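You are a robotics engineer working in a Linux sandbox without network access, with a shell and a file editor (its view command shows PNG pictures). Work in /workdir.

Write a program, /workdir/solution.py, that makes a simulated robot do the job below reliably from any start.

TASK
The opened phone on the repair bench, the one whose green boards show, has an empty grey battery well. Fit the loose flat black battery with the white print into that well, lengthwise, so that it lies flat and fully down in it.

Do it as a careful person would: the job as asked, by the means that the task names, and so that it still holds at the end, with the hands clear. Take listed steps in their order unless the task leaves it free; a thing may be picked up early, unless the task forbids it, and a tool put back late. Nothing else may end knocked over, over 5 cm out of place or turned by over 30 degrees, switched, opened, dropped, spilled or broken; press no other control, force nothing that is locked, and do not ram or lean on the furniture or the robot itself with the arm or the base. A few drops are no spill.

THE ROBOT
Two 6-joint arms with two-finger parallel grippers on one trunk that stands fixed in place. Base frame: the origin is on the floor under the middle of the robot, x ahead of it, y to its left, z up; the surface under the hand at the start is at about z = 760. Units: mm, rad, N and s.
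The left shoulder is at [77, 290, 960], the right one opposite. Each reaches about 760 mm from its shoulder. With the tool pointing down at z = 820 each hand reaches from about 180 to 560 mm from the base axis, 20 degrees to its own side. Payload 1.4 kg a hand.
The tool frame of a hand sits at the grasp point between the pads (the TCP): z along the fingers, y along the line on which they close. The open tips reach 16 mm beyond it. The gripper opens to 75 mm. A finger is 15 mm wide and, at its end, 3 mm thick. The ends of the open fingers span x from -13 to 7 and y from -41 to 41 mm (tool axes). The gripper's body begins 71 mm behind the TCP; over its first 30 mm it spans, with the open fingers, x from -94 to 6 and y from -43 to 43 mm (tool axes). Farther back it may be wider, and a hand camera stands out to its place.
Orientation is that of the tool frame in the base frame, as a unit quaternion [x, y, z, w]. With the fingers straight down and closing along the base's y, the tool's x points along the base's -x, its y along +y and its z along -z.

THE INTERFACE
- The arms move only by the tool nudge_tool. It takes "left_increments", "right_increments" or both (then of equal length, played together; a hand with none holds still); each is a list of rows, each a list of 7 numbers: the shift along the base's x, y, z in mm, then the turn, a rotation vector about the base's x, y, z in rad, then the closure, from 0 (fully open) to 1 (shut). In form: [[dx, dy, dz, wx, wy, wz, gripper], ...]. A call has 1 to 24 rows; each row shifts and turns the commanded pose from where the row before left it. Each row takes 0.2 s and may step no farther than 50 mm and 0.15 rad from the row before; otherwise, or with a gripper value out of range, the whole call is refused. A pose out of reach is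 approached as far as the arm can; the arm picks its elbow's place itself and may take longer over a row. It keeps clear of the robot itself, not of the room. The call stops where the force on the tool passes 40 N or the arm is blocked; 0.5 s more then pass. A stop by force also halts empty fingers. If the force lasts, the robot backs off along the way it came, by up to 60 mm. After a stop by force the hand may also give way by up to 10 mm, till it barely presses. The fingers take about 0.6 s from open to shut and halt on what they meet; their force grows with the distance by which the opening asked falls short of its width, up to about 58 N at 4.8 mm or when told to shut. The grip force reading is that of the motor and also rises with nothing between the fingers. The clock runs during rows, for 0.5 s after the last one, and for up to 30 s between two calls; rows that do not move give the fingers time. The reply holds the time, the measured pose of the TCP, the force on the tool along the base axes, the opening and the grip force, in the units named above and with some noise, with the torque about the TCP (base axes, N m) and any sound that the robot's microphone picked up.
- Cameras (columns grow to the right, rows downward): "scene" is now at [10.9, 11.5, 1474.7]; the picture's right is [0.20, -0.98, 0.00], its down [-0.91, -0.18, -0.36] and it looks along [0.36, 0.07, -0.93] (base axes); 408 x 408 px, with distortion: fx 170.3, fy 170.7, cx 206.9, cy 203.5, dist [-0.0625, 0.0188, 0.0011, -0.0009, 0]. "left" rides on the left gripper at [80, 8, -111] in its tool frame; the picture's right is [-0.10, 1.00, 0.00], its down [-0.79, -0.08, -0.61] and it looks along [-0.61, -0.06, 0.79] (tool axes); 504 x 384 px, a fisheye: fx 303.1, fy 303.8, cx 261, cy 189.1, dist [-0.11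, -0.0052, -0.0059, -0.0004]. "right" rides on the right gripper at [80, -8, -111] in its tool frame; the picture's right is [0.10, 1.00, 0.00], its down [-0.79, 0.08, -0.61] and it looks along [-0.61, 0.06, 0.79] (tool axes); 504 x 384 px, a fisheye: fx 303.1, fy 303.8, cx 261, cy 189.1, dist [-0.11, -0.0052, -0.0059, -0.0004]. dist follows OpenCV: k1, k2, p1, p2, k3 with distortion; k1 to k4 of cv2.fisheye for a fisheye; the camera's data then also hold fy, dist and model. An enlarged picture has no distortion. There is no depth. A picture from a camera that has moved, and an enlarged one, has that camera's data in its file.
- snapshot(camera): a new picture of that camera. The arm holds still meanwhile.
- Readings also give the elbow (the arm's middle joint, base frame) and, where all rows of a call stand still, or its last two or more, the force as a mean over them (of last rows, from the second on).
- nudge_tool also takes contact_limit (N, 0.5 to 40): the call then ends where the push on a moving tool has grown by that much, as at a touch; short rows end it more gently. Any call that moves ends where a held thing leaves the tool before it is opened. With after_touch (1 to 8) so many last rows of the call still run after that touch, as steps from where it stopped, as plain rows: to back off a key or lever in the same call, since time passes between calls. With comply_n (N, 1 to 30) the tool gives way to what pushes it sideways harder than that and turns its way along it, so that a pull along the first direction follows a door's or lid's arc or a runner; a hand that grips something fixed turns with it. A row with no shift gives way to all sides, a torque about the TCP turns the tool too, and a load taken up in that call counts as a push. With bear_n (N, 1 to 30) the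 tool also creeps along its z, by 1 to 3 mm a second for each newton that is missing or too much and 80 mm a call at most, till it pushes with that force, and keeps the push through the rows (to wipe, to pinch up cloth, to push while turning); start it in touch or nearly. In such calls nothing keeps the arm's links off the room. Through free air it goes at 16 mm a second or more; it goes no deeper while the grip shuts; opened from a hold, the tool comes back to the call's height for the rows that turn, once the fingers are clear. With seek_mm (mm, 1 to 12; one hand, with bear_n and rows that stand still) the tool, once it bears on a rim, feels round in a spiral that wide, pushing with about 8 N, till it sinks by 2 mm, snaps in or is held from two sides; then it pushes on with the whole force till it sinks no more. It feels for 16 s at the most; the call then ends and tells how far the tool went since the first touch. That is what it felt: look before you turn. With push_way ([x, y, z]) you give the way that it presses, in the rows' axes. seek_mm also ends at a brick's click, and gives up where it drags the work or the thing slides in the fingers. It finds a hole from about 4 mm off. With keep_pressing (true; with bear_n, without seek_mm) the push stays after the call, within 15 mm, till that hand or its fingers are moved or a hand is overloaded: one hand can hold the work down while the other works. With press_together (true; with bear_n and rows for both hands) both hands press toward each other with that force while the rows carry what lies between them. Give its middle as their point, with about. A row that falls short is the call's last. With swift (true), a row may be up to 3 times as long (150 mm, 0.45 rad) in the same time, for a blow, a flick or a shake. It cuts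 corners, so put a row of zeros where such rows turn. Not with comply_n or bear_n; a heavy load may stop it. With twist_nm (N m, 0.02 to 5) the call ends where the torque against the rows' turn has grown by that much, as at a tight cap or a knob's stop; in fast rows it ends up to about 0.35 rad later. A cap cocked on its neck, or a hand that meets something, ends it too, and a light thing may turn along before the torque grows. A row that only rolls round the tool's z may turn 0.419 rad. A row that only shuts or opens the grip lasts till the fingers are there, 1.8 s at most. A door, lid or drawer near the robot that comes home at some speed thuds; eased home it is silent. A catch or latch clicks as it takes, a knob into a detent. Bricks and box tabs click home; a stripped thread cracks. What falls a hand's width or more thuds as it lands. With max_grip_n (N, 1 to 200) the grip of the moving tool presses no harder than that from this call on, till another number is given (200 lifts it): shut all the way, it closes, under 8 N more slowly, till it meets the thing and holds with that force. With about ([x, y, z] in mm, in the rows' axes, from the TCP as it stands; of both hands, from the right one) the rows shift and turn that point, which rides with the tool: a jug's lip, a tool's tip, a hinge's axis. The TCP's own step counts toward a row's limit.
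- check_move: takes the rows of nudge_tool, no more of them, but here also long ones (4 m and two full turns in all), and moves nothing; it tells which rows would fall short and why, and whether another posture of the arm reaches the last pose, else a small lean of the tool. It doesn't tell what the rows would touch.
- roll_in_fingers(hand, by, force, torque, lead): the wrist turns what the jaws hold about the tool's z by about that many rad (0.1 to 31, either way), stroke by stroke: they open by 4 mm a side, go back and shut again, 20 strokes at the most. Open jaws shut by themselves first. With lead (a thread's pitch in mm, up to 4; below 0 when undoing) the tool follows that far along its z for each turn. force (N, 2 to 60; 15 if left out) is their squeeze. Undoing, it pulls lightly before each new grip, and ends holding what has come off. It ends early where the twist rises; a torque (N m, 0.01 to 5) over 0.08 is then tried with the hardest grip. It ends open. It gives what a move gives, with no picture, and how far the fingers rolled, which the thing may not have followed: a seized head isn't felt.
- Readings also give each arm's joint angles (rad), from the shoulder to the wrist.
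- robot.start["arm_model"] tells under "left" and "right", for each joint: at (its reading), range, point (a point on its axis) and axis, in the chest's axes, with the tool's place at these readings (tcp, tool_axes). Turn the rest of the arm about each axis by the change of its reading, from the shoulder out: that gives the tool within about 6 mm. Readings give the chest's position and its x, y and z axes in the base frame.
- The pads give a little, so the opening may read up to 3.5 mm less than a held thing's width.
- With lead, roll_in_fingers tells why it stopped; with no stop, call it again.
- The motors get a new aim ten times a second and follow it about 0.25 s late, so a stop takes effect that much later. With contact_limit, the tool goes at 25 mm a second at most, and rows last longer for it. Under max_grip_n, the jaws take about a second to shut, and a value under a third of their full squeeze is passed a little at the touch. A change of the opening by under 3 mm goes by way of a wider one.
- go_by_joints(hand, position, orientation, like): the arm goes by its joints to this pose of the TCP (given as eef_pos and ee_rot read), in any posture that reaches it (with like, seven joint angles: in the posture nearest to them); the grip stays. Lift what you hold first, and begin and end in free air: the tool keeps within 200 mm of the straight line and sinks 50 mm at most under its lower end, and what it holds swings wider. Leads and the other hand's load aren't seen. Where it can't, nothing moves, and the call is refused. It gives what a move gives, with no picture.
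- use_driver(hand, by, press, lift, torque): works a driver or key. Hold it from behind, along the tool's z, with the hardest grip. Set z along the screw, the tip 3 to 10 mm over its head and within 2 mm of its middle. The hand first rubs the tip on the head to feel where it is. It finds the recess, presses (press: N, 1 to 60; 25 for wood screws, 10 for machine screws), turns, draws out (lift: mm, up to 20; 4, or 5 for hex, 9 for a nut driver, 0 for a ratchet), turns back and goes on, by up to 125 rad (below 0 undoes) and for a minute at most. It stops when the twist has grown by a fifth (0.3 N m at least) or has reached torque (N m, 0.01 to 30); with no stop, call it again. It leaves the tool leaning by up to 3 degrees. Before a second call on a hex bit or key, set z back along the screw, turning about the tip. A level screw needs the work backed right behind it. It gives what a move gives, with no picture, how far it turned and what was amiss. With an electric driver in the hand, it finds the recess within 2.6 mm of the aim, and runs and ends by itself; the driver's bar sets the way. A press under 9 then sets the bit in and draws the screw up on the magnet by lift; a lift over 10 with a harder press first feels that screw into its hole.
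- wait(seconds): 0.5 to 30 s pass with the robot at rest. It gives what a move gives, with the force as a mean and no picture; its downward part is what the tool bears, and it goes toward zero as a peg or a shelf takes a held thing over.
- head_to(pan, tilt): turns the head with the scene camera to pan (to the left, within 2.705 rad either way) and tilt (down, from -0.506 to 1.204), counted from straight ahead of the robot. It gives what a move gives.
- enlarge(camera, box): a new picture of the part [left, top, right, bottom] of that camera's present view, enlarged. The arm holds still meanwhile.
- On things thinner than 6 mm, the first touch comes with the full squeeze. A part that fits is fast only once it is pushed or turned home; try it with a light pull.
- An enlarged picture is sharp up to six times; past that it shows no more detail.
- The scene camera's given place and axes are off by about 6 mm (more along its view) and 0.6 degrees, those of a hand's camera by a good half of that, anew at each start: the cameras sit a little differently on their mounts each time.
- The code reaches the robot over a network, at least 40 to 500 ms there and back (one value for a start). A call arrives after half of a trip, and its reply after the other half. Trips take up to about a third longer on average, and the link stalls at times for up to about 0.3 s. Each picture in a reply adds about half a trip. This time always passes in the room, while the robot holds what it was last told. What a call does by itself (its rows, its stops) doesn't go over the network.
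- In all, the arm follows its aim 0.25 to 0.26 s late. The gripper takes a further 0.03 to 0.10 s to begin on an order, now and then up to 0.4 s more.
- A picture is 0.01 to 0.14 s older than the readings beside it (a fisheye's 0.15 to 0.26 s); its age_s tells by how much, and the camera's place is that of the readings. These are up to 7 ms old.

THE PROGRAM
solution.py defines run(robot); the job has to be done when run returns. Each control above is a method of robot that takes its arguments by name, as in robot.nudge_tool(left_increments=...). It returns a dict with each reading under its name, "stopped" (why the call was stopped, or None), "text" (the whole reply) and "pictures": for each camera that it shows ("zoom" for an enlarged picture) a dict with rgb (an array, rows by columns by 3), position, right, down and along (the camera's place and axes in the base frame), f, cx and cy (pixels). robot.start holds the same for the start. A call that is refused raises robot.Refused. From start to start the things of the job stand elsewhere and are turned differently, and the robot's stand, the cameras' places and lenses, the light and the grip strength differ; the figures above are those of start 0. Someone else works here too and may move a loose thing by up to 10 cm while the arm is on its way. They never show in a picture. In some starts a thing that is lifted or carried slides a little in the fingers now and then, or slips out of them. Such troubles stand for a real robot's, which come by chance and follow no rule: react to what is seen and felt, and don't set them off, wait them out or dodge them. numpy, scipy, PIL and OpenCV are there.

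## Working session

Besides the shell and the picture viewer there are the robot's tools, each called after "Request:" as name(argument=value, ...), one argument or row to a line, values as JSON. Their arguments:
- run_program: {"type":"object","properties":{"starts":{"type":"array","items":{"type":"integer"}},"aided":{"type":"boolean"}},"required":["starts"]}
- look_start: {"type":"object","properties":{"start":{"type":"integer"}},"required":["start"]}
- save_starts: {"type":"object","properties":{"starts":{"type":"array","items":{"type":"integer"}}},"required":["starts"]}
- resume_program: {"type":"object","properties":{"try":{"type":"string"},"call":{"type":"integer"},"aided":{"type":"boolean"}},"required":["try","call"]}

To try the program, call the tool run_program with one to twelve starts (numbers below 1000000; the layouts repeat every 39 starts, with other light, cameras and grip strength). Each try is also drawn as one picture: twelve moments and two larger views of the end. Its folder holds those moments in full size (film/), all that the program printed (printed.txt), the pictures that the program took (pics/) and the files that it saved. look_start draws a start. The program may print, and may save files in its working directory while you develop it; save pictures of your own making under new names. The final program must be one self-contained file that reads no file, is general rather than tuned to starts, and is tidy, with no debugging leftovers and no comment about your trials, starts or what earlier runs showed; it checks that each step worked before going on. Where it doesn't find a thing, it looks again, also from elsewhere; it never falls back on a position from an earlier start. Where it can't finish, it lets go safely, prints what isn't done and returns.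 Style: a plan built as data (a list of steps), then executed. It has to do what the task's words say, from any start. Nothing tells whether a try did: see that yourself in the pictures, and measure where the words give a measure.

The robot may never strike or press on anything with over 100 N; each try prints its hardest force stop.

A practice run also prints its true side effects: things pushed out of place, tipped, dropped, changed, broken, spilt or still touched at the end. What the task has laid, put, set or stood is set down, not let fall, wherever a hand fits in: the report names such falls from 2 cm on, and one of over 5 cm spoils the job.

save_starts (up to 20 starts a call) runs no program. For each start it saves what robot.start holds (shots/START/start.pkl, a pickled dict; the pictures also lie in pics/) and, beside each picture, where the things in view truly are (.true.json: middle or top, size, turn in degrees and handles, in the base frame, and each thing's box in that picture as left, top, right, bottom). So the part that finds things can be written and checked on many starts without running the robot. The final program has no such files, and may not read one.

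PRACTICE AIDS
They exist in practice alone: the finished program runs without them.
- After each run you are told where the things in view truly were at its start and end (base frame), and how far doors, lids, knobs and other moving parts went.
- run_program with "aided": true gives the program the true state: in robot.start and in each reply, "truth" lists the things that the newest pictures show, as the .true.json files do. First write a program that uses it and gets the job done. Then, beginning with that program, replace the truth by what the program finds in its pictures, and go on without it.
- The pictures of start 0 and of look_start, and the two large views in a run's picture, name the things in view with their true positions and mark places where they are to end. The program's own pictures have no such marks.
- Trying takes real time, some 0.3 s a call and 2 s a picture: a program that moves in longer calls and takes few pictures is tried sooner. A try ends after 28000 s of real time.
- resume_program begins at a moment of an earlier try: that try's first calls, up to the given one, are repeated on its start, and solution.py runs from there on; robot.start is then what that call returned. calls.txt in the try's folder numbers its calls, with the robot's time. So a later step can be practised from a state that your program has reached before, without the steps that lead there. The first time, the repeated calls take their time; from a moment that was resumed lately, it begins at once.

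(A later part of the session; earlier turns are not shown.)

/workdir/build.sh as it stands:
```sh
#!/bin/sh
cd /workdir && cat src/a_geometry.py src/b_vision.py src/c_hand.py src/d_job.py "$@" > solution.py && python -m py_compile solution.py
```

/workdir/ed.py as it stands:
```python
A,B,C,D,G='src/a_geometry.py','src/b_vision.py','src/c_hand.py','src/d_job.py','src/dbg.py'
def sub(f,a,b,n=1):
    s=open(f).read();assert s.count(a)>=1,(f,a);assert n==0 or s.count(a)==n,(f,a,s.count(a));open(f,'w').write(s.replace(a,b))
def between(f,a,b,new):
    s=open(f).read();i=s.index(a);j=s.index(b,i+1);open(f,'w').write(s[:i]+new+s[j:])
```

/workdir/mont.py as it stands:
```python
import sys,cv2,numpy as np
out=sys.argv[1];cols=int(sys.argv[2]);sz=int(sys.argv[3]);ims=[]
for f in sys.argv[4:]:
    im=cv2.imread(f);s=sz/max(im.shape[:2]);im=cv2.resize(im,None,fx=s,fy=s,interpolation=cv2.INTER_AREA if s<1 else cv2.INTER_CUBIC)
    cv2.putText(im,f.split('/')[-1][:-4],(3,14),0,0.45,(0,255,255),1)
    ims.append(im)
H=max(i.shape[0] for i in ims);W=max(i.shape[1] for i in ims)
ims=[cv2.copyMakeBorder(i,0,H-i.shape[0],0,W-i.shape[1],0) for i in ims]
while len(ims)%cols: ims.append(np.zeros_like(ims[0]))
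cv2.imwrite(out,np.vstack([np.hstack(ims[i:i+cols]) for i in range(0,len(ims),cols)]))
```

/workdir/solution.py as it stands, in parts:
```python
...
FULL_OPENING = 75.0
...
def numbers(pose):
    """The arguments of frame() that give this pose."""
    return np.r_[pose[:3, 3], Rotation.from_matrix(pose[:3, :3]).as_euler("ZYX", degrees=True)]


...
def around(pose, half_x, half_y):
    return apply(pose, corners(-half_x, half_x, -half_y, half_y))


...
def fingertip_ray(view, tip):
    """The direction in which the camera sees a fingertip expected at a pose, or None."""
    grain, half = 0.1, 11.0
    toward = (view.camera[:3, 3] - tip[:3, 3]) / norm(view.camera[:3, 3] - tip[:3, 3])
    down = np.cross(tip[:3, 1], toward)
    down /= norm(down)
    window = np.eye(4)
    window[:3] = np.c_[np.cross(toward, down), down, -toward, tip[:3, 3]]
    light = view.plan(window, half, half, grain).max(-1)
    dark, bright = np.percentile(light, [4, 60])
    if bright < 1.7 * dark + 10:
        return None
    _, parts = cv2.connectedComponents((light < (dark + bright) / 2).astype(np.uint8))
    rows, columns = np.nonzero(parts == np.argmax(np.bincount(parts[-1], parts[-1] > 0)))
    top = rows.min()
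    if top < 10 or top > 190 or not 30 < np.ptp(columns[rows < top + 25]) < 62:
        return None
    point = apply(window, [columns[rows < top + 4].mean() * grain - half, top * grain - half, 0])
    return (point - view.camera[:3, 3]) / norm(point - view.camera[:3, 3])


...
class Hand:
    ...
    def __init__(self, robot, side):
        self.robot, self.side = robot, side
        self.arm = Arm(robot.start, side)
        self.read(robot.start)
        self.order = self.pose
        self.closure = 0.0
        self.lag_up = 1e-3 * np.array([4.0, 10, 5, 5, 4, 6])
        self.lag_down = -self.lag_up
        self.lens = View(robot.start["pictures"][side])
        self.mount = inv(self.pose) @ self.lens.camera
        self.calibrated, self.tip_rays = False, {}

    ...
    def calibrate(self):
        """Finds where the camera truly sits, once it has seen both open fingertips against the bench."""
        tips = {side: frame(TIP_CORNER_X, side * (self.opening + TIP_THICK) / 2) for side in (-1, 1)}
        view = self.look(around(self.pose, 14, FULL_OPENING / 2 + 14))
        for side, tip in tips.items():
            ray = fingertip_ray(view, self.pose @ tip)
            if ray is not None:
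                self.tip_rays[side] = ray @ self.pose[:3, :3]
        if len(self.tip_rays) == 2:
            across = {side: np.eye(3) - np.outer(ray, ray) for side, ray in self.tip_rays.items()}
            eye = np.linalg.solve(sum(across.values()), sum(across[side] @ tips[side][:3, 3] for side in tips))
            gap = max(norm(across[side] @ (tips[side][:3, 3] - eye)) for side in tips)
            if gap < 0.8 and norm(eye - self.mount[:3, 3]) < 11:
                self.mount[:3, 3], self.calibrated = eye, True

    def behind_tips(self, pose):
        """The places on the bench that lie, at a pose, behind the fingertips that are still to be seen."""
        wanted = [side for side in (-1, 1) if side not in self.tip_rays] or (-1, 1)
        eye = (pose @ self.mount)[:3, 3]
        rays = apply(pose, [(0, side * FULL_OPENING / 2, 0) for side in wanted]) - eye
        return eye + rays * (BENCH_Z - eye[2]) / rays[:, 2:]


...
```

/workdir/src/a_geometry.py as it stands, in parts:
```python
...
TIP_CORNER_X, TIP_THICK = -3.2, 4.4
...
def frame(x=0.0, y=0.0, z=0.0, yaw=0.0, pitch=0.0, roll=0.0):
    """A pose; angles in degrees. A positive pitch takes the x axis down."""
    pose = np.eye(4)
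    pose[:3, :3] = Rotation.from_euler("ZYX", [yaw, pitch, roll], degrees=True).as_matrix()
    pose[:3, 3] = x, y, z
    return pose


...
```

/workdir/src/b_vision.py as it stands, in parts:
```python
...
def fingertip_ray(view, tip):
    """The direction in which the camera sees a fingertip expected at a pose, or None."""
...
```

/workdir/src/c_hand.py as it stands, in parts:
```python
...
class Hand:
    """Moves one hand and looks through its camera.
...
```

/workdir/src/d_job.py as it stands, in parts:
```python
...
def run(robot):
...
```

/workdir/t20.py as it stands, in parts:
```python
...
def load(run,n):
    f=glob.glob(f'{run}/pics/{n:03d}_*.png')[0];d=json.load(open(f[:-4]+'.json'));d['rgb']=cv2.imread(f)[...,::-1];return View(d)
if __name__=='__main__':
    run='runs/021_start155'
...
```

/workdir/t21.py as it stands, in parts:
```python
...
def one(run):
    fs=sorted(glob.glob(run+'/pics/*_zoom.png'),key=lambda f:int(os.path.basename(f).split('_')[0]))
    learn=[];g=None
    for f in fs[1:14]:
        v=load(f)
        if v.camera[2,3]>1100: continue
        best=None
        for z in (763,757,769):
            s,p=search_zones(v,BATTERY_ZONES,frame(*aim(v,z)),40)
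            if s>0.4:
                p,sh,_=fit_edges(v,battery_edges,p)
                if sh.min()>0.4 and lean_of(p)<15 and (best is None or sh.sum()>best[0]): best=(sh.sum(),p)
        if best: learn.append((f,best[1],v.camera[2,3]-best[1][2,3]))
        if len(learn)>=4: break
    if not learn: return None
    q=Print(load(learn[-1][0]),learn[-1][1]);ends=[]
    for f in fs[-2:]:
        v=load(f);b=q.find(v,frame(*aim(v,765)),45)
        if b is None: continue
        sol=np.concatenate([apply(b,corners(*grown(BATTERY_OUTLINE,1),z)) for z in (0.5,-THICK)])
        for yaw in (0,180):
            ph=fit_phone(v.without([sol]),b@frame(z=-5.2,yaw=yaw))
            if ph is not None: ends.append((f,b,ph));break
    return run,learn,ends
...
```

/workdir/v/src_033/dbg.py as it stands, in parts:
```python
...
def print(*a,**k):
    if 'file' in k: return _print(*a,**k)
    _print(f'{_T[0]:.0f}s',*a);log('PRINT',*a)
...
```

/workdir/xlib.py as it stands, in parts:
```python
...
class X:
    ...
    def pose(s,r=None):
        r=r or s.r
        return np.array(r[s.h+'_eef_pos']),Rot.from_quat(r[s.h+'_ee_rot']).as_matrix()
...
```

Request:
run_program(
  starts=[407,408,409,410,411,412,413,414,415,416,417,418],
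)

```text
start 407: the program ran to its end; ended at 95 s after 71 calls; force stops 0; side effects: none; picture: runs/035_start407/film.png
truly, at the start (base frame, mm): fitted battery middle [487.0, -69.0, 762.0], turned 71.0 degrees; phone battery well top [338.0, 101.0, 762.0], turned 135.0 degrees; opened phone middle [346.0, 92.0, 763.0], turned 135.0 degrees; steel parts dish middle [445.0, 198.0, 768.0], turned 135.0 degrees; flux tin lid middle [308.0, 350.0, 776.0], turned 135.0 degrees; flux tin middle [308.0, 350.0, 768.0], turned 135.0 degrees; nylon spudger middle [394.0, 351.0, 762.0], turned 137.0 degrees; straight tweezers leg middle [501.0, 243.0, 764.0], turned to -0.0 degrees (shut 0.0, open 2.0); straight tweezers middle [494.0, 252.0, 761.0], turned 133.0 degrees; inner cover middle [559.0, -219.0, 761.0], turned 135.0 degrees; SIM card tray middle [474.0, 331.0, 764.0], turned 136.0 degrees; opening pick middle [414.0, 399.0, 763.0], turned -175.0 degrees; yellow screen cloth middle [547.0, 105.0, 761.0]; SIM card tray middle [496.0, 342.0, 764.0], turned 138.0 degrees; opening pick middle [460.0, 402.0, 763.0], turned 135.0 degrees; speaker module middle [359.0, 450.0, 765.0], turned 125.0 degrees
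truly, at the end (base frame, mm): fitted battery middle [336.0, 100.0, 764.0], turned 135.0 degrees; phone battery well top [338.0, 101.0, 762.0], turned 135.0 degrees; flux tin lid middle [308.0, 350.0, 776.0], turned 135.0 degrees; flux tin middle [308.0, 350.0, 768.0], turned 135.0 degrees; glass dish middle [212.0, 481.0, 775.0], turned 135.0 degrees; speaker module middle [359.0, 450.0, 765.0], turned 125.0 degrees; nylon spudger middle [394.0, 351.0, 762.0], turned 137.0 degrees; suction cup middle [315.0, 523.0, 781.0], turned 165.0 degrees; camera module middle [386.0, 466.0, 765.0], turned 155.0 degrees; opening pick middle [414.0, 399.0, 763.0], turned -175.0 degrees; opening pick middle [460.0, 402.0, 763.0], turned 135.0 degrees; green bottle cap middle [458.0, 458.0, 766.0], turned 135.0 degrees; battery tester middle [124.0, 548.0, 767.0], turned 135.0 degrees; SIM card tray middle [474.0, 331.0, 764.0], turned 136.0 degrees; peg jaw middle [492.0, 436.0, 767.0], turned to -0.0 degrees (shut 0.0, open 24.0); green clamp peg middle [492.0, 441.0, 767.0], turned 177.0 degrees
truly, parts that move: straight tweezers leg turns from 0 (shut) to 2 (open) degrees: -0 at the start, -0 to -0 on the way, -0 at the end; peg jaw turns from 0 (shut) to 24 (open) degrees: -0 at the start, -0 to -0 on the way, -0 at the end
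Done: the battery lies flat in the well.

start 408: the program ran to its end; ended at 283 s after 254 calls; force stops 0; side effects: none; picture: runs/035_start408/film.png
truly, at the start (base frame, mm): fitted battery middle [566.0, -97.0, 762.0], turned -36.0 degrees; phone battery well top [338.0, 101.0, 762.0], turned 135.0 degrees; opened phone middle [346.0, 92.0, 763.0], turned 135.0 degrees; steel parts dish middle [445.0, 198.0, 768.0], turned 135.0 degrees; flux tin lid middle [308.0, 350.0, 776.0], turned 135.0 degrees; straight tweezers leg middle [501.0, 243.0, 764.0], turned to -0.0 degrees (shut 0.0, open 2.0); flux tin middle [308.0, 350.0, 768.0], turned 135.0 degrees; straight tweezers middle [494.0, 252.0, 761.0], turned 133.0 degrees; yellow screen cloth middle [547.0, 105.0, 761.0]; nylon spudger middle [394.0, 351.0, 762.0], turned 137.0 degrees; SIM card tray middle [474.0, 331.0, 764.0], turned 136.0 degrees; SIM card tray middle [496.0, 342.0, 764.0], turned 138.0 degrees; opening pick middle [414.0, 399.0, 763.0], turned -175.0 degrees; inner cover middle [559.0, -219.0, 761.0], turned 135.0 degrees; SIM card tray middle [516.0, 357.0, 764.0], turned 124.0 degrees; opening pick middle [460.0, 402.0, 763.0], turned 135.0 degrees
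truly, at the end (base frame, mm): fitted battery middle [566.0, -97.0, 762.0], turned -36.0 degrees; phone battery well top [338.0, 101.0, 762.0], turned 135.0 degrees; flux tin lid middle [308.0, 350.0, 776.0], turned 135.0 degrees; flux tin middle [308.0, 350.0, 768.0], turned 135.0 degrees; glass dish middle [212.0, 481.0, 775.0], turned 135.0 degrees; speaker module middle [359.0, 450.0, 765.0], turned 125.0 degrees; nylon spudger middle [394.0, 351.0, 762.0], turned 137.0 degrees; suction cup middle [315.0, 523.0, 781.0], turned 165.0 degrees; camera module middle [386.0, 466.0, 765.0], turned 155.0 degrees; opening pick middle [414.0, 399.0, 763.0], turned -175.0 degrees; opening pick middle [460.0, 402.0, 763.0], turned 135.0 degrees; green bottle cap middle [458.0, 458.0, 766.0], turned 135.0 degrees; battery tester middle [124.0, 548.0, 767.0], turned 135.0 degrees; SIM card tray middle [474.0, 331.0, 764.0], turned 136.0 degrees; peg jaw middle [492.0, 436.0, 767.0], turned to -0.0 degrees (shut 0.0, open 24.0); green clamp peg middle [492.0, 441.0, 767.0], turned 177.0 degrees
truly, parts that move: straight tweezers leg turns from 0 (shut) to 2 (open) degrees: -0 at the start, -0 to -0 on the way, -0 at the end; peg jaw turns from 0 (shut) to 24 (open) degrees: -0 at the start, -0 to -0 on the way, -0 at the end
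Could not pick up the battery: the fingertips do not show against the bench.
Could not pick up the battery: the fingertips do not show against the bench.
Could not pick up the battery: the fingertips do not show against the bench.
Could not pick up the battery: the fingertips do not show against the bench.
Could not pick up the battery: the fingertips do not show against the bench.
Could not pick up the battery: the fingertips do not show against the bench.
Could not pick up the battery: the fingertips do not show against the bench.
Could not pick up the battery: the fingertips do not show against the bench.
Not done: the battery is not fitted; could not pick up the battery.

start 409: the program ran to its end; ended at 215 s after 136 calls; force stops 0; side effects: none; picture: runs/035_start409/film.png
truly, at the start (base frame, mm): fitted battery middle [542.0, -146.0, 762.0], turned -135.0 degrees; phone battery well top [409.0, 101.0, 762.0], turned 135.0 degrees; opened phone middle [417.0, 92.0, 763.0], turned 135.0 degrees; steel parts dish middle [516.0, 198.0, 768.0], turned 135.0 degrees; flux tin lid middle [378.0, 350.0, 776.0], turned 135.0 degrees; flux tin middle [378.0, 350.0, 768.0], turned 135.0 degrees; inner cover middle [629.0, -219.0, 761.0], turned 135.0 degrees; straight tweezers leg middle [572.0, 243.0, 764.0], turned to -0.0 degrees (shut 0.0, open 2.0); straight tweezers middle [564.0, 252.0, 761.0], turned 133.0 degrees; nylon spudger middle [465.0, 351.0, 762.0], turned 137.0 degrees; yellow screen cloth middle [618.0, 105.0, 761.0]; SIM card tray middle [544.0, 331.0, 764.0], turned 136.0 degrees; opening pick middle [484.0, 399.0, 763.0], turned -175.0 degrees; SIM card tray middle [567.0, 342.0, 764.0], turned 138.0 degrees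; opening pick middle [531.0, 402.0, 763.0], turned 135.0 degrees; speaker module middle [429.0, 450.0, 765.0], turned 125.0 degrees
truly, at the end (base frame, mm): fitted battery middle [410.0, 100.0, 764.0], turned 135.0 degrees; phone battery well top [409.0, 100.0, 762.0], turned 135.0 degrees; flux tin lid middle [378.0, 350.0, 776.0], turned 135.0 degrees; glass dish middle [283.0, 481.0, 775.0], turned 135.0 degrees; flux tin middle [378.0, 350.0, 768.0], turned 135.0 degrees; speaker module middle [429.0, 450.0, 765.0], turned 125.0 degrees; battery tester middle [194.0, 548.0, 767.0], turned 135.0 degrees; suction cup middle [385.0, 523.0, 781.0], turned 165.0 degrees; nylon spudger middle [465.0, 351.0, 762.0], turned 137.0 degrees; camera module middle [457.0, 466.0, 765.0], turned 155.0 degrees; opening pick middle [484.0, 399.0, 763.0], turned -175.0 degrees; opening pick middle [531.0, 402.0, 763.0], turned 135.0 degrees; green bottle cap middle [528.0, 458.0, 766.0], turned 135.0 degrees; SIM card tray middle [544.0, 331.0, 764.0], turned 136.0 degrees; solder reel middle [71.0, 608.0, 772.0], turned 135.0 degrees; dark parts pot middle [404.0, 647.0, 778.0], turned 135.0 degrees
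truly, parts that move: straight tweezers leg turns from 0 (shut) to 2 (open) degrees: -0 at the start, -0 to -0 on the way, -0 at the end; battery test button slides from 0 (shut) to 2 (open) mm: -0 at the start, -0 to -0 on the way, -0 at the end
Could not set the battery down for the other hand: stopped in row 8 (right hand): the held thing left the tool.
Could not set the battery down for the other hand: stopped in row 7 (right hand): the held thing left the tool.
Done: the battery lies flat in the well.

start 410: the program ran to its end; ended at 151 s after 90 calls; force stops 0; side effects: none; picture: runs/035_start410/film.png
truly, at the start (base frame, mm): fitted battery middle [432.0, -127.0, 762.0], turned 60.0 degrees; phone battery well top [409.0, 101.0, 762.0], turned 135.0 degrees; opened phone middle [417.0, 92.0, 763.0], turned 135.0 degrees; steel parts dish middle [516.0, 198.0, 768.0], turned 135.0 degrees; flux tin lid middle [378.0, 350.0, 776.0], turned 135.0 degrees; flux tin middle [378.0, 350.0, 768.0], turned 135.0 degrees; nylon spudger middle [465.0, 351.0, 762.0], turned 137.0 degrees; straight tweezers leg middle [572.0, 243.0, 764.0], turned to -0.0 degrees (shut 0.0, open 2.0); straight tweezers middle [564.0, 252.0, 761.0], turned 133.0 degrees; SIM card tray middle [544.0, 331.0, 764.0], turned 136.0 degrees; yellow screen cloth middle [618.0, 105.0, 761.0]; opening pick middle [484.0, 399.0, 763.0], turned -175.0 degrees; SIM card tray middle [567.0, 342.0, 764.0], turned 138.0 degrees; speaker module middle [429.0, 450.0, 765.0], turned 125.0 degrees; glass dish middle [283.0, 481.0, 775.0], turned 135.0 degrees; opening pick middle [531.0, 402.0, 763.0], turned 135.0 degrees
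truly, at the end (base frame, mm): fitted battery middle [410.0, 100.0, 764.0], turned 135.0 degrees; phone battery well top [409.0, 100.0, 762.0], turned 135.0 degrees; flux tin lid middle [378.0, 350.0, 776.0], turned 135.0 degrees; glass dish middle [283.0, 481.0, 775.0], turned 135.0 degrees; flux tin middle [378.0, 350.0, 768.0], turned 135.0 degrees; battery tester middle [194.0, 548.0, 767.0], turned 135.0 degrees; speaker module middle [429.0, 450.0, 765.0], turned 125.0 degrees; suction cup middle [385.0, 523.0, 781.0], turned 165.0 degrees; nylon spudger middle [465.0, 351.0, 762.0], turned 137.0 degrees; battery test button middle [197.0, 594.0, 775.0], slid to -0.0 (shut 0.0, open 2.0); camera module middle [457.0, 466.0, 765.0], turned 155.0 degrees; opening pick middle [484.0, 399.0, 763.0], turned -175.0 degrees; opening pick middle [531.0, 402.0, 763.0], turned 135.0 degrees; green bottle cap middle [528.0, 458.0, 766.0], turned 135.0 degrees; SIM card tray middle [544.0, 331.0, 764.0], turned 136.0 degrees; solder reel middle [71.0, 608.0, 772.0], turned 135.0 degrees
truly, parts that move: straight tweezers leg turns from 0 (shut) to 2 (open) degrees: -0 at the start, -0 to -0 on the way, -0 at the end; battery test button slides from 0 (shut) to 2 (open) mm: -0 at the start, -0 to -0 on the way, -0 at the end
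Could not pick up the battery: the battery has moved.
Done: the battery lies flat in the well.

start 411: the program ran to its end; ended at 132 s after 89 calls; force stops 0; side effects: none; picture: runs/035_start411/film.png
truly, at the start (base frame, mm): fitted battery middle [409.0, -98.0, 762.0], turned 4.0 degrees; phone battery well top [338.0, 101.0, 762.0], turned 135.0 degrees; opened phone middle [346.0, 92.0, 763.0], turned 135.0 degrees; steel parts dish middle [445.0, 198.0, 768.0], turned 135.0 degrees; flux tin lid middle [308.0, 350.0, 776.0], turned 135.0 degrees; flux tin middle [308.0, 350.0, 768.0], turned 135.0 degrees; straight tweezers leg middle [501.0, 243.0, 764.0], turned to -0.0 degrees (shut 0.0, open 2.0); straight tweezers middle [494.0, 252.0, 761.0], turned 133.0 degrees; nylon spudger middle [394.0, 351.0, 762.0], turned 137.0 degrees; yellow screen cloth middle [547.0, 105.0, 761.0]; SIM card tray middle [474.0, 331.0, 764.0], turned 136.0 degrees; inner cover middle [559.0, -219.0, 761.0], turned 135.0 degrees; SIM card tray middle [496.0, 342.0, 764.0], turned 138.0 degrees; opening pick middle [414.0, 399.0, 763.0], turned -175.0 degrees; SIM card tray middle [516.0, 357.0, 764.0], turned 124.0 degrees; opening pick middle [460.0, 402.0, 763.0], turned 135.0 degrees
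truly, at the end (base frame, mm): fitted battery middle [338.0, 99.0, 764.0], turned -45.0 degrees; phone battery well top [338.0, 101.0, 762.0], turned 135.0 degrees; flux tin lid middle [308.0, 350.0, 776.0], turned 135.0 degrees; flux tin middle [308.0, 350.0, 768.0], turned 135.0 degrees; glass dish middle [212.0, 481.0, 775.0], turned 135.0 degrees; speaker module middle [359.0, 450.0, 765.0], turned 125.0 degrees; nylon spudger middle [394.0, 351.0, 762.0], turned 137.0 degrees; suction cup middle [315.0, 523.0, 781.0], turned 165.0 degrees; camera module middle [386.0, 466.0, 765.0], turned 155.0 degrees; opening pick middle [414.0, 399.0, 763.0], turned -175.0 degrees; opening pick middle [460.0, 402.0, 763.0], turned 135.0 degrees; green bottle cap middle [457.0, 458.0, 766.0], turned 135.0 degrees; battery tester middle [124.0, 548.0, 767.0], turned 135.0 degrees; SIM card tray middle [474.0, 331.0, 764.0], turned 136.0 degrees; peg jaw middle [492.0, 436.0, 767.0], turned to -0.0 degrees (shut 0.0, open 24.0); green clamp peg middle [492.0, 441.0, 767.0], turned 177.0 degrees
truly, parts that move: straight tweezers leg turns from 0 (shut) to 2 (open) degrees: -0 at the start, -0 to -0 on the way, -0 at the end; peg jaw turns from 0 (shut) to 24 (open) degrees: -0 at the start, -0 to -0 on the way, -0 at the end
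Could not pick up the battery: stopped in row 5 (right hand): the held thing left the tool.
Done: the battery lies flat in the well.

start 412: the program ran to its end; ended at 107 s after 74 calls; force stops 0; side effects: none; picture: runs/035_start412/film.png
truly, at the start (base frame, mm): fitted battery middle [485.0, -54.0, 762.0], turned 144.0 degrees; phone battery well top [373.0, 65.0, 762.0], turned 135.0 degrees; opened phone middle [382.0, 57.0, 763.0], turned 135.0 degrees; steel parts dish middle [481.0, 163.0, 768.0], turned 135.0 degrees; flux tin lid middle [343.0, 315.0, 776.0], turned 135.0 degrees; flux tin middle [343.0, 315.0, 768.0], turned 135.0 degrees; nylon spudger middle [429.0, 316.0, 762.0], turned 137.0 degrees; straight tweezers leg middle [537.0, 208.0, 764.0], turned to -0.0 degrees (shut 0.0, open 2.0); straight tweezers middle [529.0, 216.0, 761.0], turned 133.0 degrees; inner cover middle [594.0, -255.0, 761.0], turned 135.0 degrees; SIM card tray middle [509.0, 296.0, 764.0], turned 136.0 degrees; yellow screen cloth middle [582.0, 70.0, 761.0]; opening pick middle [449.0, 363.0, 763.0], turned -175.0 degrees; SIM card tray middle [532.0, 307.0, 764.0], turned 138.0 degrees; opening pick middle [495.0, 367.0, 763.0], turned 135.0 degrees; speaker module middle [394.0, 415.0, 765.0], turned 125.0 degrees
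truly, at the end (base frame, mm): fitted battery middle [373.0, 66.0, 764.0], turned -45.0 degrees; phone battery well top [373.0, 65.0, 762.0], turned 135.0 degrees; glass dish middle [247.0, 445.0, 775.0], turned 135.0 degrees; flux tin lid middle [343.0, 315.0, 776.0], turned 135.0 degrees; flux tin middle [343.0, 315.0, 768.0], turned 135.0 degrees; suction cup middle [350.0, 487.0, 781.0], turned 165.0 degrees; speaker module middle [394.0, 415.0, 765.0], turned 125.0 degrees; battery tester middle [159.0, 513.0, 767.0], turned 135.0 degrees; camera module middle [421.0, 431.0, 765.0], turned 155.0 degrees; nylon spudger middle [429.0, 316.0, 762.0], turned 137.0 degrees; opening pick middle [449.0, 363.0, 763.0], turned -175.0 degrees; green bottle cap middle [493.0, 423.0, 766.0], turned 135.0 degrees; opening pick middle [495.0, 367.0, 763.0], turned 135.0 degrees; dark parts pot middle [368.0, 612.0, 778.0], turned 135.0 degrees; white cleaning brush middle [447.0, 571.0, 770.0], turned -117.0 degrees; blue flux brush middle [414.0, 594.0, 766.0], turned 140.0 degrees
truly, parts that move: straight tweezers leg turns from 0 (shut) to 2 (open) degrees: -0 at the start, -0 to -0 on the way, -0 at the end
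Done: the battery lies flat in the well.

start 413: the program ran to its end; ended at 106 s after 73 calls; force stops 0; side effects: none; picture: runs/035_start413/film.png
truly, at the start (base frame, mm): fitted battery middle [481.0, -86.0, 762.0], turned 16.0 degrees; phone battery well top [373.0, 65.0, 762.0], turned 135.0 degrees; opened phone middle [382.0, 57.0, 763.0], turned 135.0 degrees; flux tin lid middle [343.0, 315.0, 776.0], turned 135.0 degrees; flux tin middle [343.0, 315.0, 768.0], turned 135.0 degrees; steel parts dish middle [481.0, 163.0, 768.0], turned 135.0 degrees; nylon spudger middle [429.0, 316.0, 762.0], turned 137.0 degrees; straight tweezers leg middle [537.0, 208.0, 764.0], turned to -0.0 degrees (shut 0.0, open 2.0); straight tweezers middle [529.0, 216.0, 761.0], turned 133.0 degrees; SIM card tray middle [509.0, 296.0, 764.0], turned 136.0 degrees; opening pick middle [449.0, 363.0, 763.0], turned -175.0 degrees; speaker module middle [394.0, 415.0, 765.0], turned 125.0 degrees; SIM card tray middle [532.0, 307.0, 764.0], turned 138.0 degrees; opening pick middle [495.0, 367.0, 763.0], turned 135.0 degrees; glass dish middle [247.0, 445.0, 775.0], turned 135.0 degrees; inner cover middle [594.0, -255.0, 761.0], turned 135.0 degrees
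truly, at the end (base frame, mm): fitted battery middle [374.0, 64.0, 764.0], turned -45.0 degrees; phone battery well top [373.0, 65.0, 762.0], turned 135.0 degrees; glass dish middle [247.0, 445.0, 775.0], turned 135.0 degrees; flux tin lid middle [343.0, 315.0, 776.0], turned 135.0 degrees; flux tin middle [343.0, 315.0, 768.0], turned 135.0 degrees; suction cup middle [350.0, 487.0, 781.0], turned 165.0 degrees; speaker module middle [394.0, 415.0, 765.0], turned 125.0 degrees; battery tester middle [159.0, 513.0, 767.0], turned 135.0 degrees; camera module middle [421.0, 431.0, 765.0], turned 155.0 degrees; nylon spudger middle [429.0, 316.0, 762.0], turned 137.0 degrees; opening pick middle [449.0, 363.0, 763.0], turned -175.0 degrees; battery test button middle [161.0, 559.0, 775.0], slid to -0.0 (shut 0.0, open 2.0); opening pick middle [495.0, 367.0, 763.0], turned 135.0 degrees; green bottle cap middle [493.0, 423.0, 766.0], turned 135.0 degrees; dark parts pot middle [368.0, 612.0, 778.0], turned 135.0 degrees; white cleaning brush middle [447.0, 571.0, 770.0], turned -117.0 degrees
truly, parts that move: straight tweezers leg turns from 0 (shut) to 2 (open) degrees: -0 at the start, -0 to -0 on the way, -0 at the end; battery test button slides from 0 (shut) to 2 (open) mm: -0 at the start, -0 to -0 on the way, -0 at the end
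Done: the battery lies flat in the well.

start 414: the program ran to its end; ended at 155 s after 97 calls; force stops 0; side effects: none; picture: runs/035_start414/film.png
truly, at the start (base frame, mm): fitted battery middle [445.0, -115.0, 762.0], turned 148.0 degrees; phone battery well top [373.0, 65.0, 762.0], turned 135.0 degrees; opened phone middle [382.0, 57.0, 763.0], turned 135.0 degrees; flux tin lid middle [343.0, 315.0, 776.0], turned 135.0 degrees; steel parts dish middle [481.0, 163.0, 768.0], turned 135.0 degrees; flux tin middle [343.0, 315.0, 768.0], turned 135.0 degrees; nylon spudger middle [429.0, 316.0, 762.0], turned 137.0 degrees; straight tweezers leg middle [537.0, 208.0, 764.0], turned to -0.0 degrees (shut 0.0, open 2.0); straight tweezers middle [529.0, 216.0, 761.0], turned 133.0 degrees; SIM card tray middle [509.0, 296.0, 764.0], turned 136.0 degrees; opening pick middle [449.0, 363.0, 763.0], turned -175.0 degrees; SIM card tray middle [532.0, 307.0, 764.0], turned 138.0 degrees; yellow screen cloth middle [582.0, 70.0, 761.0]; speaker module middle [394.0, 415.0, 765.0], turned 125.0 degrees; opening pick middle [495.0, 367.0, 763.0], turned 135.0 degrees; SIM card tray middle [551.0, 321.0, 764.0], turned 124.0 degrees
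truly, at the end (base frame, mm): fitted battery middle [374.0, 64.0, 764.0], turned 135.0 degrees; phone battery well top [373.0, 65.0, 762.0], turned 135.0 degrees; glass dish middle [247.0, 445.0, 775.0], turned 135.0 degrees; flux tin lid middle [343.0, 315.0, 776.0], turned 135.0 degrees; flux tin middle [343.0, 315.0, 768.0], turned 135.0 degrees; suction cup middle [350.0, 487.0, 781.0], turned 165.0 degrees; speaker module middle [394.0, 415.0, 765.0], turned 125.0 degrees; battery tester middle [159.0, 513.0, 767.0], turned 135.0 degrees; camera module middle [421.0, 431.0, 765.0], turned 155.0 degrees; nylon spudger middle [429.0, 316.0, 762.0], turned 137.0 degrees; opening pick middle [449.0, 363.0, 763.0], turned -175.0 degrees; battery test button middle [161.0, 559.0, 775.0], slid to -0.0 (shut 0.0, open 2.0); green bottle cap middle [493.0, 423.0, 766.0], turned 135.0 degrees; opening pick middle [495.0, 367.0, 763.0], turned 135.0 degrees; dark parts pot middle [368.0, 612.0, 778.0], turned 135.0 degrees; white cleaning brush middle [447.0, 571.0, 770.0], turned -117.0 degrees
truly, parts that move: straight tweezers leg turns from 0 (shut) to 2 (open) degrees: -0 at the start, -0 to -0 on the way, -0 at the end; battery test button slides from 0 (shut) to 2 (open) mm: -0 at the start, -0 to -0 on the way, -0 at the end
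Could not pick up the battery: the battery is not where it was.
Done: the battery lies flat in the well.

start 415: the program ran to its end; ended at 97 s after 72 calls; force stops 0; side effects: none; picture: runs/035_start415/film.png
truly, at the start (base frame, mm): fitted battery middle [524.0, -69.0, 762.0], turned -11.0 degrees; phone battery well top [373.0, 65.0, 762.0], turned 135.0 degrees; opened phone middle [382.0, 57.0, 763.0], turned 135.0 degrees; steel parts dish middle [481.0, 163.0, 768.0], turned 135.0 degrees; flux tin lid middle [343.0, 315.0, 776.0], turned 135.0 degrees; flux tin middle [343.0, 315.0, 768.0], turned 135.0 degrees; nylon spudger middle [429.0, 316.0, 762.0], turned 137.0 degrees; straight tweezers leg middle [537.0, 208.0, 764.0], turned to -0.0 degrees (shut 0.0, open 2.0); straight tweezers middle [529.0, 216.0, 761.0], turned 133.0 degrees; SIM card tray middle [509.0, 296.0, 764.0], turned 136.0 degrees; opening pick middle [449.0, 363.0, 763.0], turned -175.0 degrees; yellow screen cloth middle [582.0, 70.0, 761.0]; SIM card tray middle [532.0, 307.0, 764.0], turned 138.0 degrees; speaker module middle [394.0, 415.0, 765.0], turned 125.0 degrees; opening pick middle [495.0, 367.0, 763.0], turned 135.0 degrees; SIM card tray middle [551.0, 321.0, 764.0], turned 124.0 degrees
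truly, at the end (base frame, mm): fitted battery middle [372.0, 65.0, 764.0], turned 134.0 degrees; phone battery well top [373.0, 65.0, 762.0], turned 135.0 degrees; glass dish middle [247.0, 445.0, 775.0], turned 135.0 degrees; flux tin lid middle [343.0, 315.0, 776.0], turned 135.0 degrees; flux tin middle [343.0, 315.0, 768.0], turned 135.0 degrees; suction cup middle [350.0, 487.0, 781.0], turned 165.0 degrees; speaker module middle [394.0, 415.0, 765.0], turned 125.0 degrees; battery tester middle [159.0, 513.0, 767.0], turned 135.0 degrees; camera module middle [421.0, 431.0, 765.0], turned 155.0 degrees; nylon spudger middle [429.0, 316.0, 762.0], turned 137.0 degrees; opening pick middle [449.0, 363.0, 763.0], turned -175.0 degrees; opening pick middle [495.0, 367.0, 763.0], turned 135.0 degrees; green bottle cap middle [493.0, 423.0, 766.0], turned 135.0 degrees; dark parts pot middle [368.0, 612.0, 778.0], turned 135.0 degrees; white cleaning brush middle [447.0, 571.0, 770.0], turned -117.0 degrees; blue flux brush middle [414.0, 594.0, 766.0], turned 140.0 degrees
truly, parts that move: straight tweezers leg turns from 0 (shut) to 2 (open) degrees: -0 at the start, -0 to -0 on the way, -0 at the end; battery test button slides from 0 (shut) to 2 (open) mm: -0 at the start, -0 to -0 on the way, -0 at the end
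Done: the battery lies flat in the well.

start 416: the program ran to its end; ended at 128 s after 82 calls; force stops 0; side effects: none; picture: runs/035_start416/film.png
truly, at the start (base frame, mm): fitted battery middle [467.0, -100.0, 762.0], turned 25.0 degrees; phone battery well top [338.0, 101.0, 762.0], turned 135.0 degrees; opened phone middle [346.0, 92.0, 763.0], turned 135.0 degrees; steel parts dish middle [445.0, 198.0, 768.0], turned 135.0 degrees; flux tin lid middle [308.0, 350.0, 776.0], turned 135.0 degrees; flux tin middle [308.0, 350.0, 768.0], turned 135.0 degrees; straight tweezers leg middle [501.0, 243.0, 764.0], turned to -0.0 degrees (shut 0.0, open 2.0); straight tweezers middle [494.0, 252.0, 761.0], turned 133.0 degrees; nylon spudger middle [394.0, 351.0, 762.0], turned 137.0 degrees; yellow screen cloth middle [547.0, 105.0, 761.0]; SIM card tray middle [474.0, 331.0, 764.0], turned 136.0 degrees; SIM card tray middle [496.0, 342.0, 764.0], turned 138.0 degrees; opening pick middle [414.0, 399.0, 763.0], turned -175.0 degrees; SIM card tray middle [516.0, 357.0, 764.0], turned 124.0 degrees; opening pick middle [460.0, 402.0, 763.0], turned 135.0 degrees; speaker module middle [359.0, 450.0, 765.0], turned 125.0 degrees
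truly, at the end (base frame, mm): fitted battery middle [339.0, 100.0, 764.0], turned -45.0 degrees; phone battery well top [338.0, 101.0, 762.0], turned 135.0 degrees; flux tin lid middle [308.0, 350.0, 776.0], turned 135.0 degrees; flux tin middle [308.0, 350.0, 768.0], turned 135.0 degrees; glass dish middle [212.0, 481.0, 775.0], turned 135.0 degrees; speaker module middle [359.0, 450.0, 765.0], turned 125.0 degrees; nylon spudger middle [394.0, 351.0, 762.0], turned 137.0 degrees; suction cup middle [315.0, 523.0, 781.0], turned 165.0 degrees; camera module middle [386.0, 466.0, 765.0], turned 155.0 degrees; opening pick middle [414.0, 399.0, 763.0], turned -175.0 degrees; opening pick middle [460.0, 402.0, 763.0], turned 135.0 degrees; green bottle cap middle [458.0, 458.0, 766.0], turned 135.0 degrees; battery tester middle [124.0, 548.0, 767.0], turned 135.0 degrees; SIM card tray middle [474.0, 331.0, 764.0], turned 136.0 degrees; peg jaw middle [492.0, 436.0, 767.0], turned to -0.0 degrees (shut 0.0, open 24.0); white opening pick middle [470.0, 494.0, 763.0], turned 147.0 degrees
truly, parts that move: straight tweezers leg turns from 0 (shut) to 2 (open) degrees: -0 at the start, -0 to -0 on the way, -0 at the end; peg jaw turns from 0 (shut) to 24 (open) degrees: -0 at the start, -0 to -0 on the way, -0 at the end
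Could not pick up the battery: the battery does not show where it was.
Done: the battery lies flat in the well.

start 417: the program ran to its end; ended at 124 s after 68 calls; force stops 0; side effects: none; picture: runs/035_start417/film.png
truly, at the start (base frame, mm): fitted battery middle [512.0, -156.0, 762.0], turned -49.0 degrees; phone battery well top [373.0, 65.0, 762.0], turned 135.0 degrees; opened phone middle [382.0, 57.0, 763.0], turned 135.0 degrees; steel parts dish middle [481.0, 163.0, 768.0], turned 135.0 degrees; flux tin lid middle [343.0, 315.0, 776.0], turned 135.0 degrees; flux tin middle [343.0, 315.0, 768.0], turned 135.0 degrees; nylon spudger middle [429.0, 316.0, 762.0], turned 137.0 degrees; straight tweezers leg middle [537.0, 208.0, 764.0], turned to -0.0 degrees (shut 0.0, open 2.0); straight tweezers middle [529.0, 216.0, 761.0], turned 133.0 degrees; yellow screen cloth middle [582.0, 70.0, 761.0]; SIM card tray middle [509.0, 296.0, 764.0], turned 136.0 degrees; opening pick middle [449.0, 363.0, 763.0], turned -175.0 degrees; SIM card tray middle [532.0, 307.0, 764.0], turned 138.0 degrees; opening pick middle [495.0, 367.0, 763.0], turned 135.0 degrees; SIM card tray middle [551.0, 321.0, 764.0], turned 124.0 degrees; speaker module middle [394.0, 415.0, 765.0], turned 125.0 degrees
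truly, at the end (base frame, mm): fitted battery middle [373.0, 65.0, 764.0], turned 134.0 degrees; phone battery well top [373.0, 65.0, 762.0], turned 135.0 degrees; glass dish middle [247.0, 445.0, 775.0], turned 135.0 degrees; flux tin lid middle [343.0, 315.0, 776.0], turned 135.0 degrees; flux tin middle [343.0, 315.0, 768.0], turned 135.0 degrees; suction cup middle [350.0, 487.0, 781.0], turned 165.0 degrees; speaker module middle [394.0, 415.0, 765.0], turned 125.0 degrees; battery tester middle [159.0, 513.0, 767.0], turned 135.0 degrees; camera module middle [421.0, 431.0, 765.0], turned 155.0 degrees; nylon spudger middle [429.0, 316.0, 762.0], turned 137.0 degrees; opening pick middle [449.0, 363.0, 763.0], turned -175.0 degrees; green bottle cap middle [493.0, 423.0, 766.0], turned 135.0 degrees; opening pick middle [495.0, 367.0, 763.0], turned 135.0 degrees; dark parts pot middle [368.0, 612.0, 778.0], turned 135.0 degrees; white cleaning brush middle [447.0, 571.0, 770.0], turned -117.0 degrees; blue flux brush middle [414.0, 594.0, 766.0], turned 140.0 degrees
truly, parts that move: straight tweezers leg turns from 0 (shut) to 2 (open) degrees: -0 at the start, -0 to -0 on the way, -0 at the end; battery test button slides from 0 (shut) to 2 (open) mm: -0 at the start, -0 to -0 on the way, -0 at the end
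Done: the battery lies flat in the well.

start 418: the program ran to its end; ended at 154 s after 99 calls; force stops 0; side effects: none; picture: runs/035_start418/film.png
truly, at the start (base frame, mm): fitted battery middle [556.0, -169.0, 762.0], turned -110.0 degrees; phone battery well top [409.0, 30.0, 762.0], turned 135.0 degrees; opened phone middle [417.0, 21.0, 763.0], turned 135.0 degrees; flux tin lid middle [378.0, 279.0, 776.0], turned 135.0 degrees; flux tin middle [378.0, 279.0, 768.0], turned 135.0 degrees; steel parts dish middle [516.0, 127.0, 768.0], turned 135.0 degrees; inner cover middle [629.0, -290.0, 761.0], turned 135.0 degrees; nylon spudger middle [465.0, 281.0, 762.0], turned 137.0 degrees; straight tweezers leg middle [572.0, 173.0, 764.0], turned to -0.0 degrees (shut 0.0, open 2.0); straight tweezers middle [564.0, 181.0, 761.0], turned 133.0 degrees; yellow screen cloth middle [618.0, 34.0, 761.0]; cracked screen glass middle [707.0, -106.0, 769.0], turned -134.0 degrees; SIM card tray middle [544.0, 260.0, 764.0], turned 136.0 degrees; cracked phone middle [707.0, -106.0, 764.0], turned -134.0 degrees; opening pick middle [484.0, 328.0, 763.0], turned -175.0 degrees; glass dish middle [283.0, 410.0, 775.0], turned 135.0 degrees
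truly, at the end (base frame, mm): fitted battery middle [410.0, 29.0, 764.0], turned 135.0 degrees; phone battery well top [409.0, 30.0, 762.0], turned 135.0 degrees; glass dish middle [283.0, 410.0, 775.0], turned 135.0 degrees; battery tester middle [194.0, 477.0, 767.0], turned 135.0 degrees; flux tin lid middle [378.0, 279.0, 776.0], turned 135.0 degrees; suction cup middle [385.0, 452.0, 781.0], turned 165.0 degrees; battery test button middle [197.0, 523.0, 775.0], slid to -0.0 (shut 0.0, open 2.0); flux tin middle [378.0, 279.0, 768.0], turned 135.0 degrees; speaker module middle [429.0, 380.0, 765.0], turned 125.0 degrees; camera module middle [457.0, 395.0, 765.0], turned 155.0 degrees; nylon spudger middle [465.0, 281.0, 762.0], turned 137.0 degrees; opening pick middle [484.0, 328.0, 763.0], turned -175.0 degrees; dark parts pot middle [404.0, 576.0, 778.0], turned 135.0 degrees; solder reel middle [71.0, 537.0, 772.0], turned 135.0 degrees; blue flux brush middle [449.0, 558.0, 766.0], turned 140.0 degrees; white cleaning brush middle [483.0, 536.0, 770.0], turned -117.0 degrees
truly, parts that move: straight tweezers leg turns from 0 (shut) to 2 (open) degrees: -0 at the start, -0 to -0 on the way, -0 at the end; battery test button slides from 0 (shut) to 2 (open) mm: -0 at the start, -0 to -0 on the way, -0 at the end
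Done: the battery lies flat in the well.
```

```bash
cd /workdir; cp solution.py v/solution_035.py; cd runs/035_start408/pics; python /workdir/mont.py /tmp/m.png 4 300 $(ls $PWD/*_zoom.png | sort | sed -n 2,9p); cd /workdir; cat > t27.py <<'E'
from t20 import *
import sys,os
def report(run,count):
    S={s:load(run,0) for s in ()}
    out=[]
    for f in sorted(glob.glob(run+'/pics/*_zoom.png'))[1:1+count]:
        n=int(os.path.basename(f)[:3]);v=load(run,n)
        # nominal mount
        for side,y in (('left',8),('right',-8)):
            d=np.array({'left':[[-0.10,1,0],[-0.79,-0.08,-0.61],[-0.61,-0.06,0.79]],'right':[[0.10,1,0],[-0.79,0.08,-0.61],[-0.61,0.06,0.79]]}[side])
        out.append((n,v))
    return out
if __name__=='__main__':
    for n,v in report(sys.argv[1],4): print(n,numbers(v.camera),v.focal,v.centre,v.rgb.shape)
E
python t27.py runs/035_start408; cat runs/035_start408/pics/010_zoom.json | head -c 600
```

```text
10 [ 348.1  -126.9   946.2   121.03   -0.43  142.52] 674.0 [253.1 338.2] (504, 504, 3)
13 [ 329.1  -180.8   944.    121.31   -0.03  142.58] 670.6 [251.8 336.6] (504, 504, 3)
17 [ 309.3  -144.4   944.8   121.21   -0.09  142.62] 670.6 [251.8 337.8] (504, 504, 3)
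20 [ 363.8  -253.5   946.1   121.25    0.18  142.25] 670.6 [251.8 336.6] (504, 504, 3)
{"position": [348.1, -126.9, 946.2], "right": [-0.5155, 0.8569, 0.0075], "down": [0.6823, 0.4052, 0.6085], "along": [0.5184, 0.3187, -0.7935], "f": 674.0, "cx": 253.1, "cy": 338.2, "age_s": 0.232}
```

View /tmp/m.png

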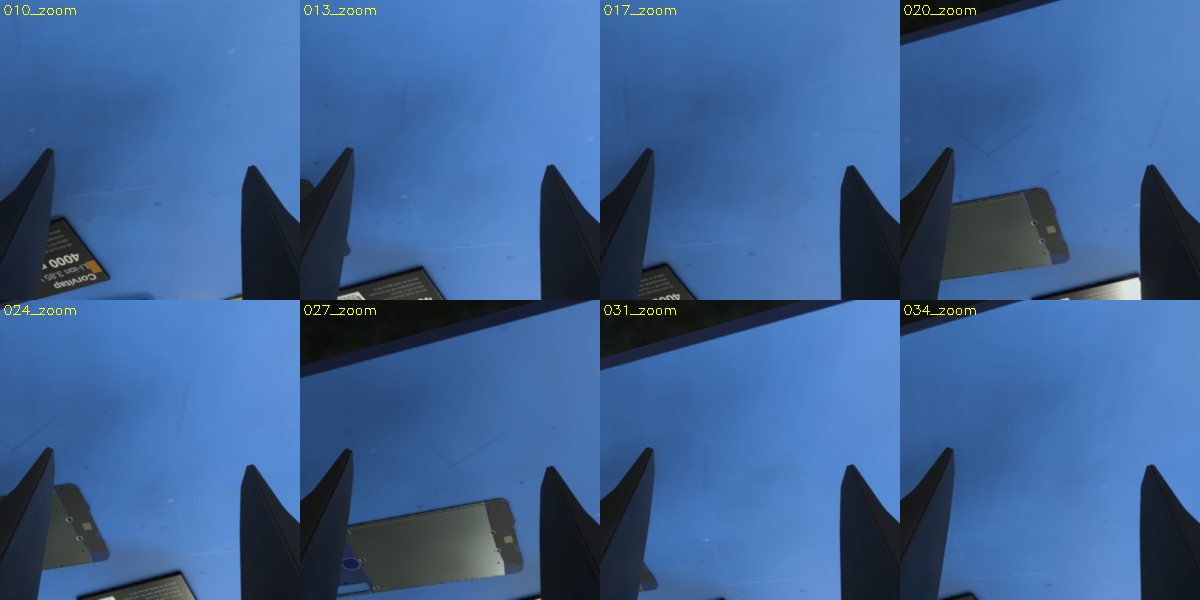

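Request:
save_starts(
  starts=[408],
)

```text
shots/408: start.pkl, pics/000_scene.true.json, pics/000_right.true.json, pics/000_left.true.json
```

```bash
cd /workdir; cat > t27.py <<'E'
from t20 import *
import sys,os,pickle,types
def start_of(n):
    return pickle.load(open(f'shots/{n}/start.pkl','rb'))
def solve(run,n,side):
    h=Hand(types.SimpleNamespace(start=start_of(int(run.split('start')[1]))),side)
    v=load(run,n);pose=v.camera@inv(h.mount)
    tips={s:frame(TIP_CORNER_X,s*(74.9+TIP_THICK)/2) for s in (-1,1)}
    rays={s:fingertip_ray(v,pose@t) for s,t in tips.items()}
    if any(r is None for r in rays.values()): return n,{s:r is not None for s,r in rays.items()}
    rays={s:r@pose[:3,:3] for s,r in rays.items()}
    across={s:np.eye(3)-np.outer(r,r) for s,r in rays.items()}
    eye=np.linalg.solve(sum(across.values()),sum(across[s]@tips[s][:3,3] for s in tips))
    return n,'gap',max(norm(across[s]@(tips[s][:3,3]-eye)) for s in tips).round(2),'shift',eye-h.mount[:3,3],norm(eye-h.mount[:3,3]).round(1)
if __name__=='__main__':
    for n in (10,13,17,20,31,34): print(solve('runs/035_start408',n,'right'))
E
python t27.py
```

```text
(10, 'gap', np.float64(0.1), 'shift', array([-8.29, -1.58,  6.99]), np.float64(11.0))
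(13, 'gap', np.float64(0.05), 'shift', array([-8.17, -1.55,  6.9 ]), np.float64(10.8))
(17, 'gap', np.float64(0.05), 'shift', array([-8.17, -1.55,  6.89]), np.float64(10.8))
(20, 'gap', np.float64(0.05), 'shift', array([-8.21, -1.55,  6.97]), np.float64(10.9))
(31, 'gap', np.float64(0.05), 'shift', array([-8.16, -1.54,  6.88]), np.float64(10.8))
(34, 'gap', np.float64(0.05), 'shift', array([-8.21, -1.54,  6.96]), np.float64(10.9))
```

```bash
cd /workdir; cat > t28.py <<'E'
from t27 import *
st=start_of(408);M={s:Hand(types.SimpleNamespace(start=st),s).mount for s in ('left','right')}
R=[]
for run in sorted(glob.glob('runs/03[2-5]_*')):
    fs=sorted(glob.glob(run+'/pics/*.png'));raw=[f for f in fs if f.endswith(('left.png','right.png')) and not os.path.basename(f).startswith('000')]
    if not raw: continue
    side='left' if raw[0].endswith('left.png') else 'right';last=int(os.path.basename(raw[0])[:3])
    for f in [f for f in fs if f.endswith('zoom.png') and 7<int(os.path.basename(f)[:3])<last][::-1]:
        v=load(run,int(os.path.basename(f)[:3]));pose=v.camera@inv(M[side])
        tips={s:frame(TIP_CORNER_X,s*(74.9+TIP_THICK)/2) for s in (-1,1)}
        rays={s:fingertip_ray(v,pose@t) for s,t in tips.items()}
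        if any(r is None for r in rays.values()): continue
        rays={s:r@pose[:3,:3] for s,r in rays.items()}
        across={s:np.eye(3)-np.outer(r,r) for s,r in rays.items()}
        eye=np.linalg.solve(sum(across.values()),sum(across[s]@tips[s][:3,3] for s in tips))
        off=[across[s]@(tips[s][:3,3]-M[side][:3,3]) for s in tips]
        R.append([max(norm(across[s]@(tips[s][:3,3]-eye)) for s in tips),norm(eye-M[side][:3,3]),max(abs(o[1]) for o in off),max(np.hypot(o[0],o[2]) for o in off)]);break
R=np.array(R);print(len(R));print('gap, shift, tip off across, tip off along');print(np.percentile(R,[50,75,90,97,100],axis=0))
E
python t28.py
```

```text
35
gap, shift, tip off across, tip off along
[[ 0.1   4.63  1.89  2.01]
 [ 0.15  6.16  3.25  2.7 ]
 [ 0.25  7.09  4.33  3.36]
 [ 0.28  8.24  5.27  5.3 ]
 [ 0.39 10.43  5.63  5.62]]
```

```bash
cd /workdir; cat > e.py <<'E'
from ed import *
sub(C,'''            if gap < 0.8 and norm(eye - self.mount[:3, 3]) < 11:
                self.mount[:3, 3], self.calibrated = eye, True
''','''            if gap < 0.6 and norm(eye - self.mount[:3, 3]) < 9 or norm(eye - self.last_eye) < 1:
                self.mount[:3, 3], self.calibrated = eye, True
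            self.last_eye, self.tip_rays = eye, {}
''')
sub(C,'''        """Finds where the camera truly sits, once it has seen both open fingertips against the bench."""
''','''        """Finds where the camera truly sits, once it has seen both open fingertips against the bench.

        A place far from the given one counts only when fresh views of the tips give it again.
        """
''')
sub(C,'self.calibrated, self.tip_rays = False, {}','self.calibrated, self.tip_rays, self.last_eye = False, {}, np.full(3, np.inf)')
sub(C,' if side not in self.tip_rays] or (-1, 1)',' if side not in self.tip_rays]')
sub(C,'around(self.pose, 14, FULL_OPENING / 2 + 14)','around(self.pose, 17, FULL_OPENING / 2 + 17)')
sub(B,'grain, half = 0.1, 11.0','grain, half = 0.1, 14.0')
sub(B,'if top < 10 or top > 190 or','if not 10 < top < 250 or')
E
python e.py; ./build.sh; awk 'length>120' solution.py; python t28.py; python t27.py | head -2
```

```text
26
gap, shift, tip off across, tip off along
[[ 0.09  4.94  2.28  1.9 ]
 [ 0.16  6.68  3.49  2.94]
 [ 0.27  7.42  4.39  4.09]
 [ 0.35  8.81  5.36  5.44]
 [ 0.49 10.43  5.63  5.82]]
(10, 'gap', np.float64(0.05), 'shift', array([-8.34, -1.56,  6.97]), np.float64(11.0))
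(13, 'gap', np.float64(0.1), 'shift', array([-8.27, -1.55,  6.96]), np.float64(10.9))
```

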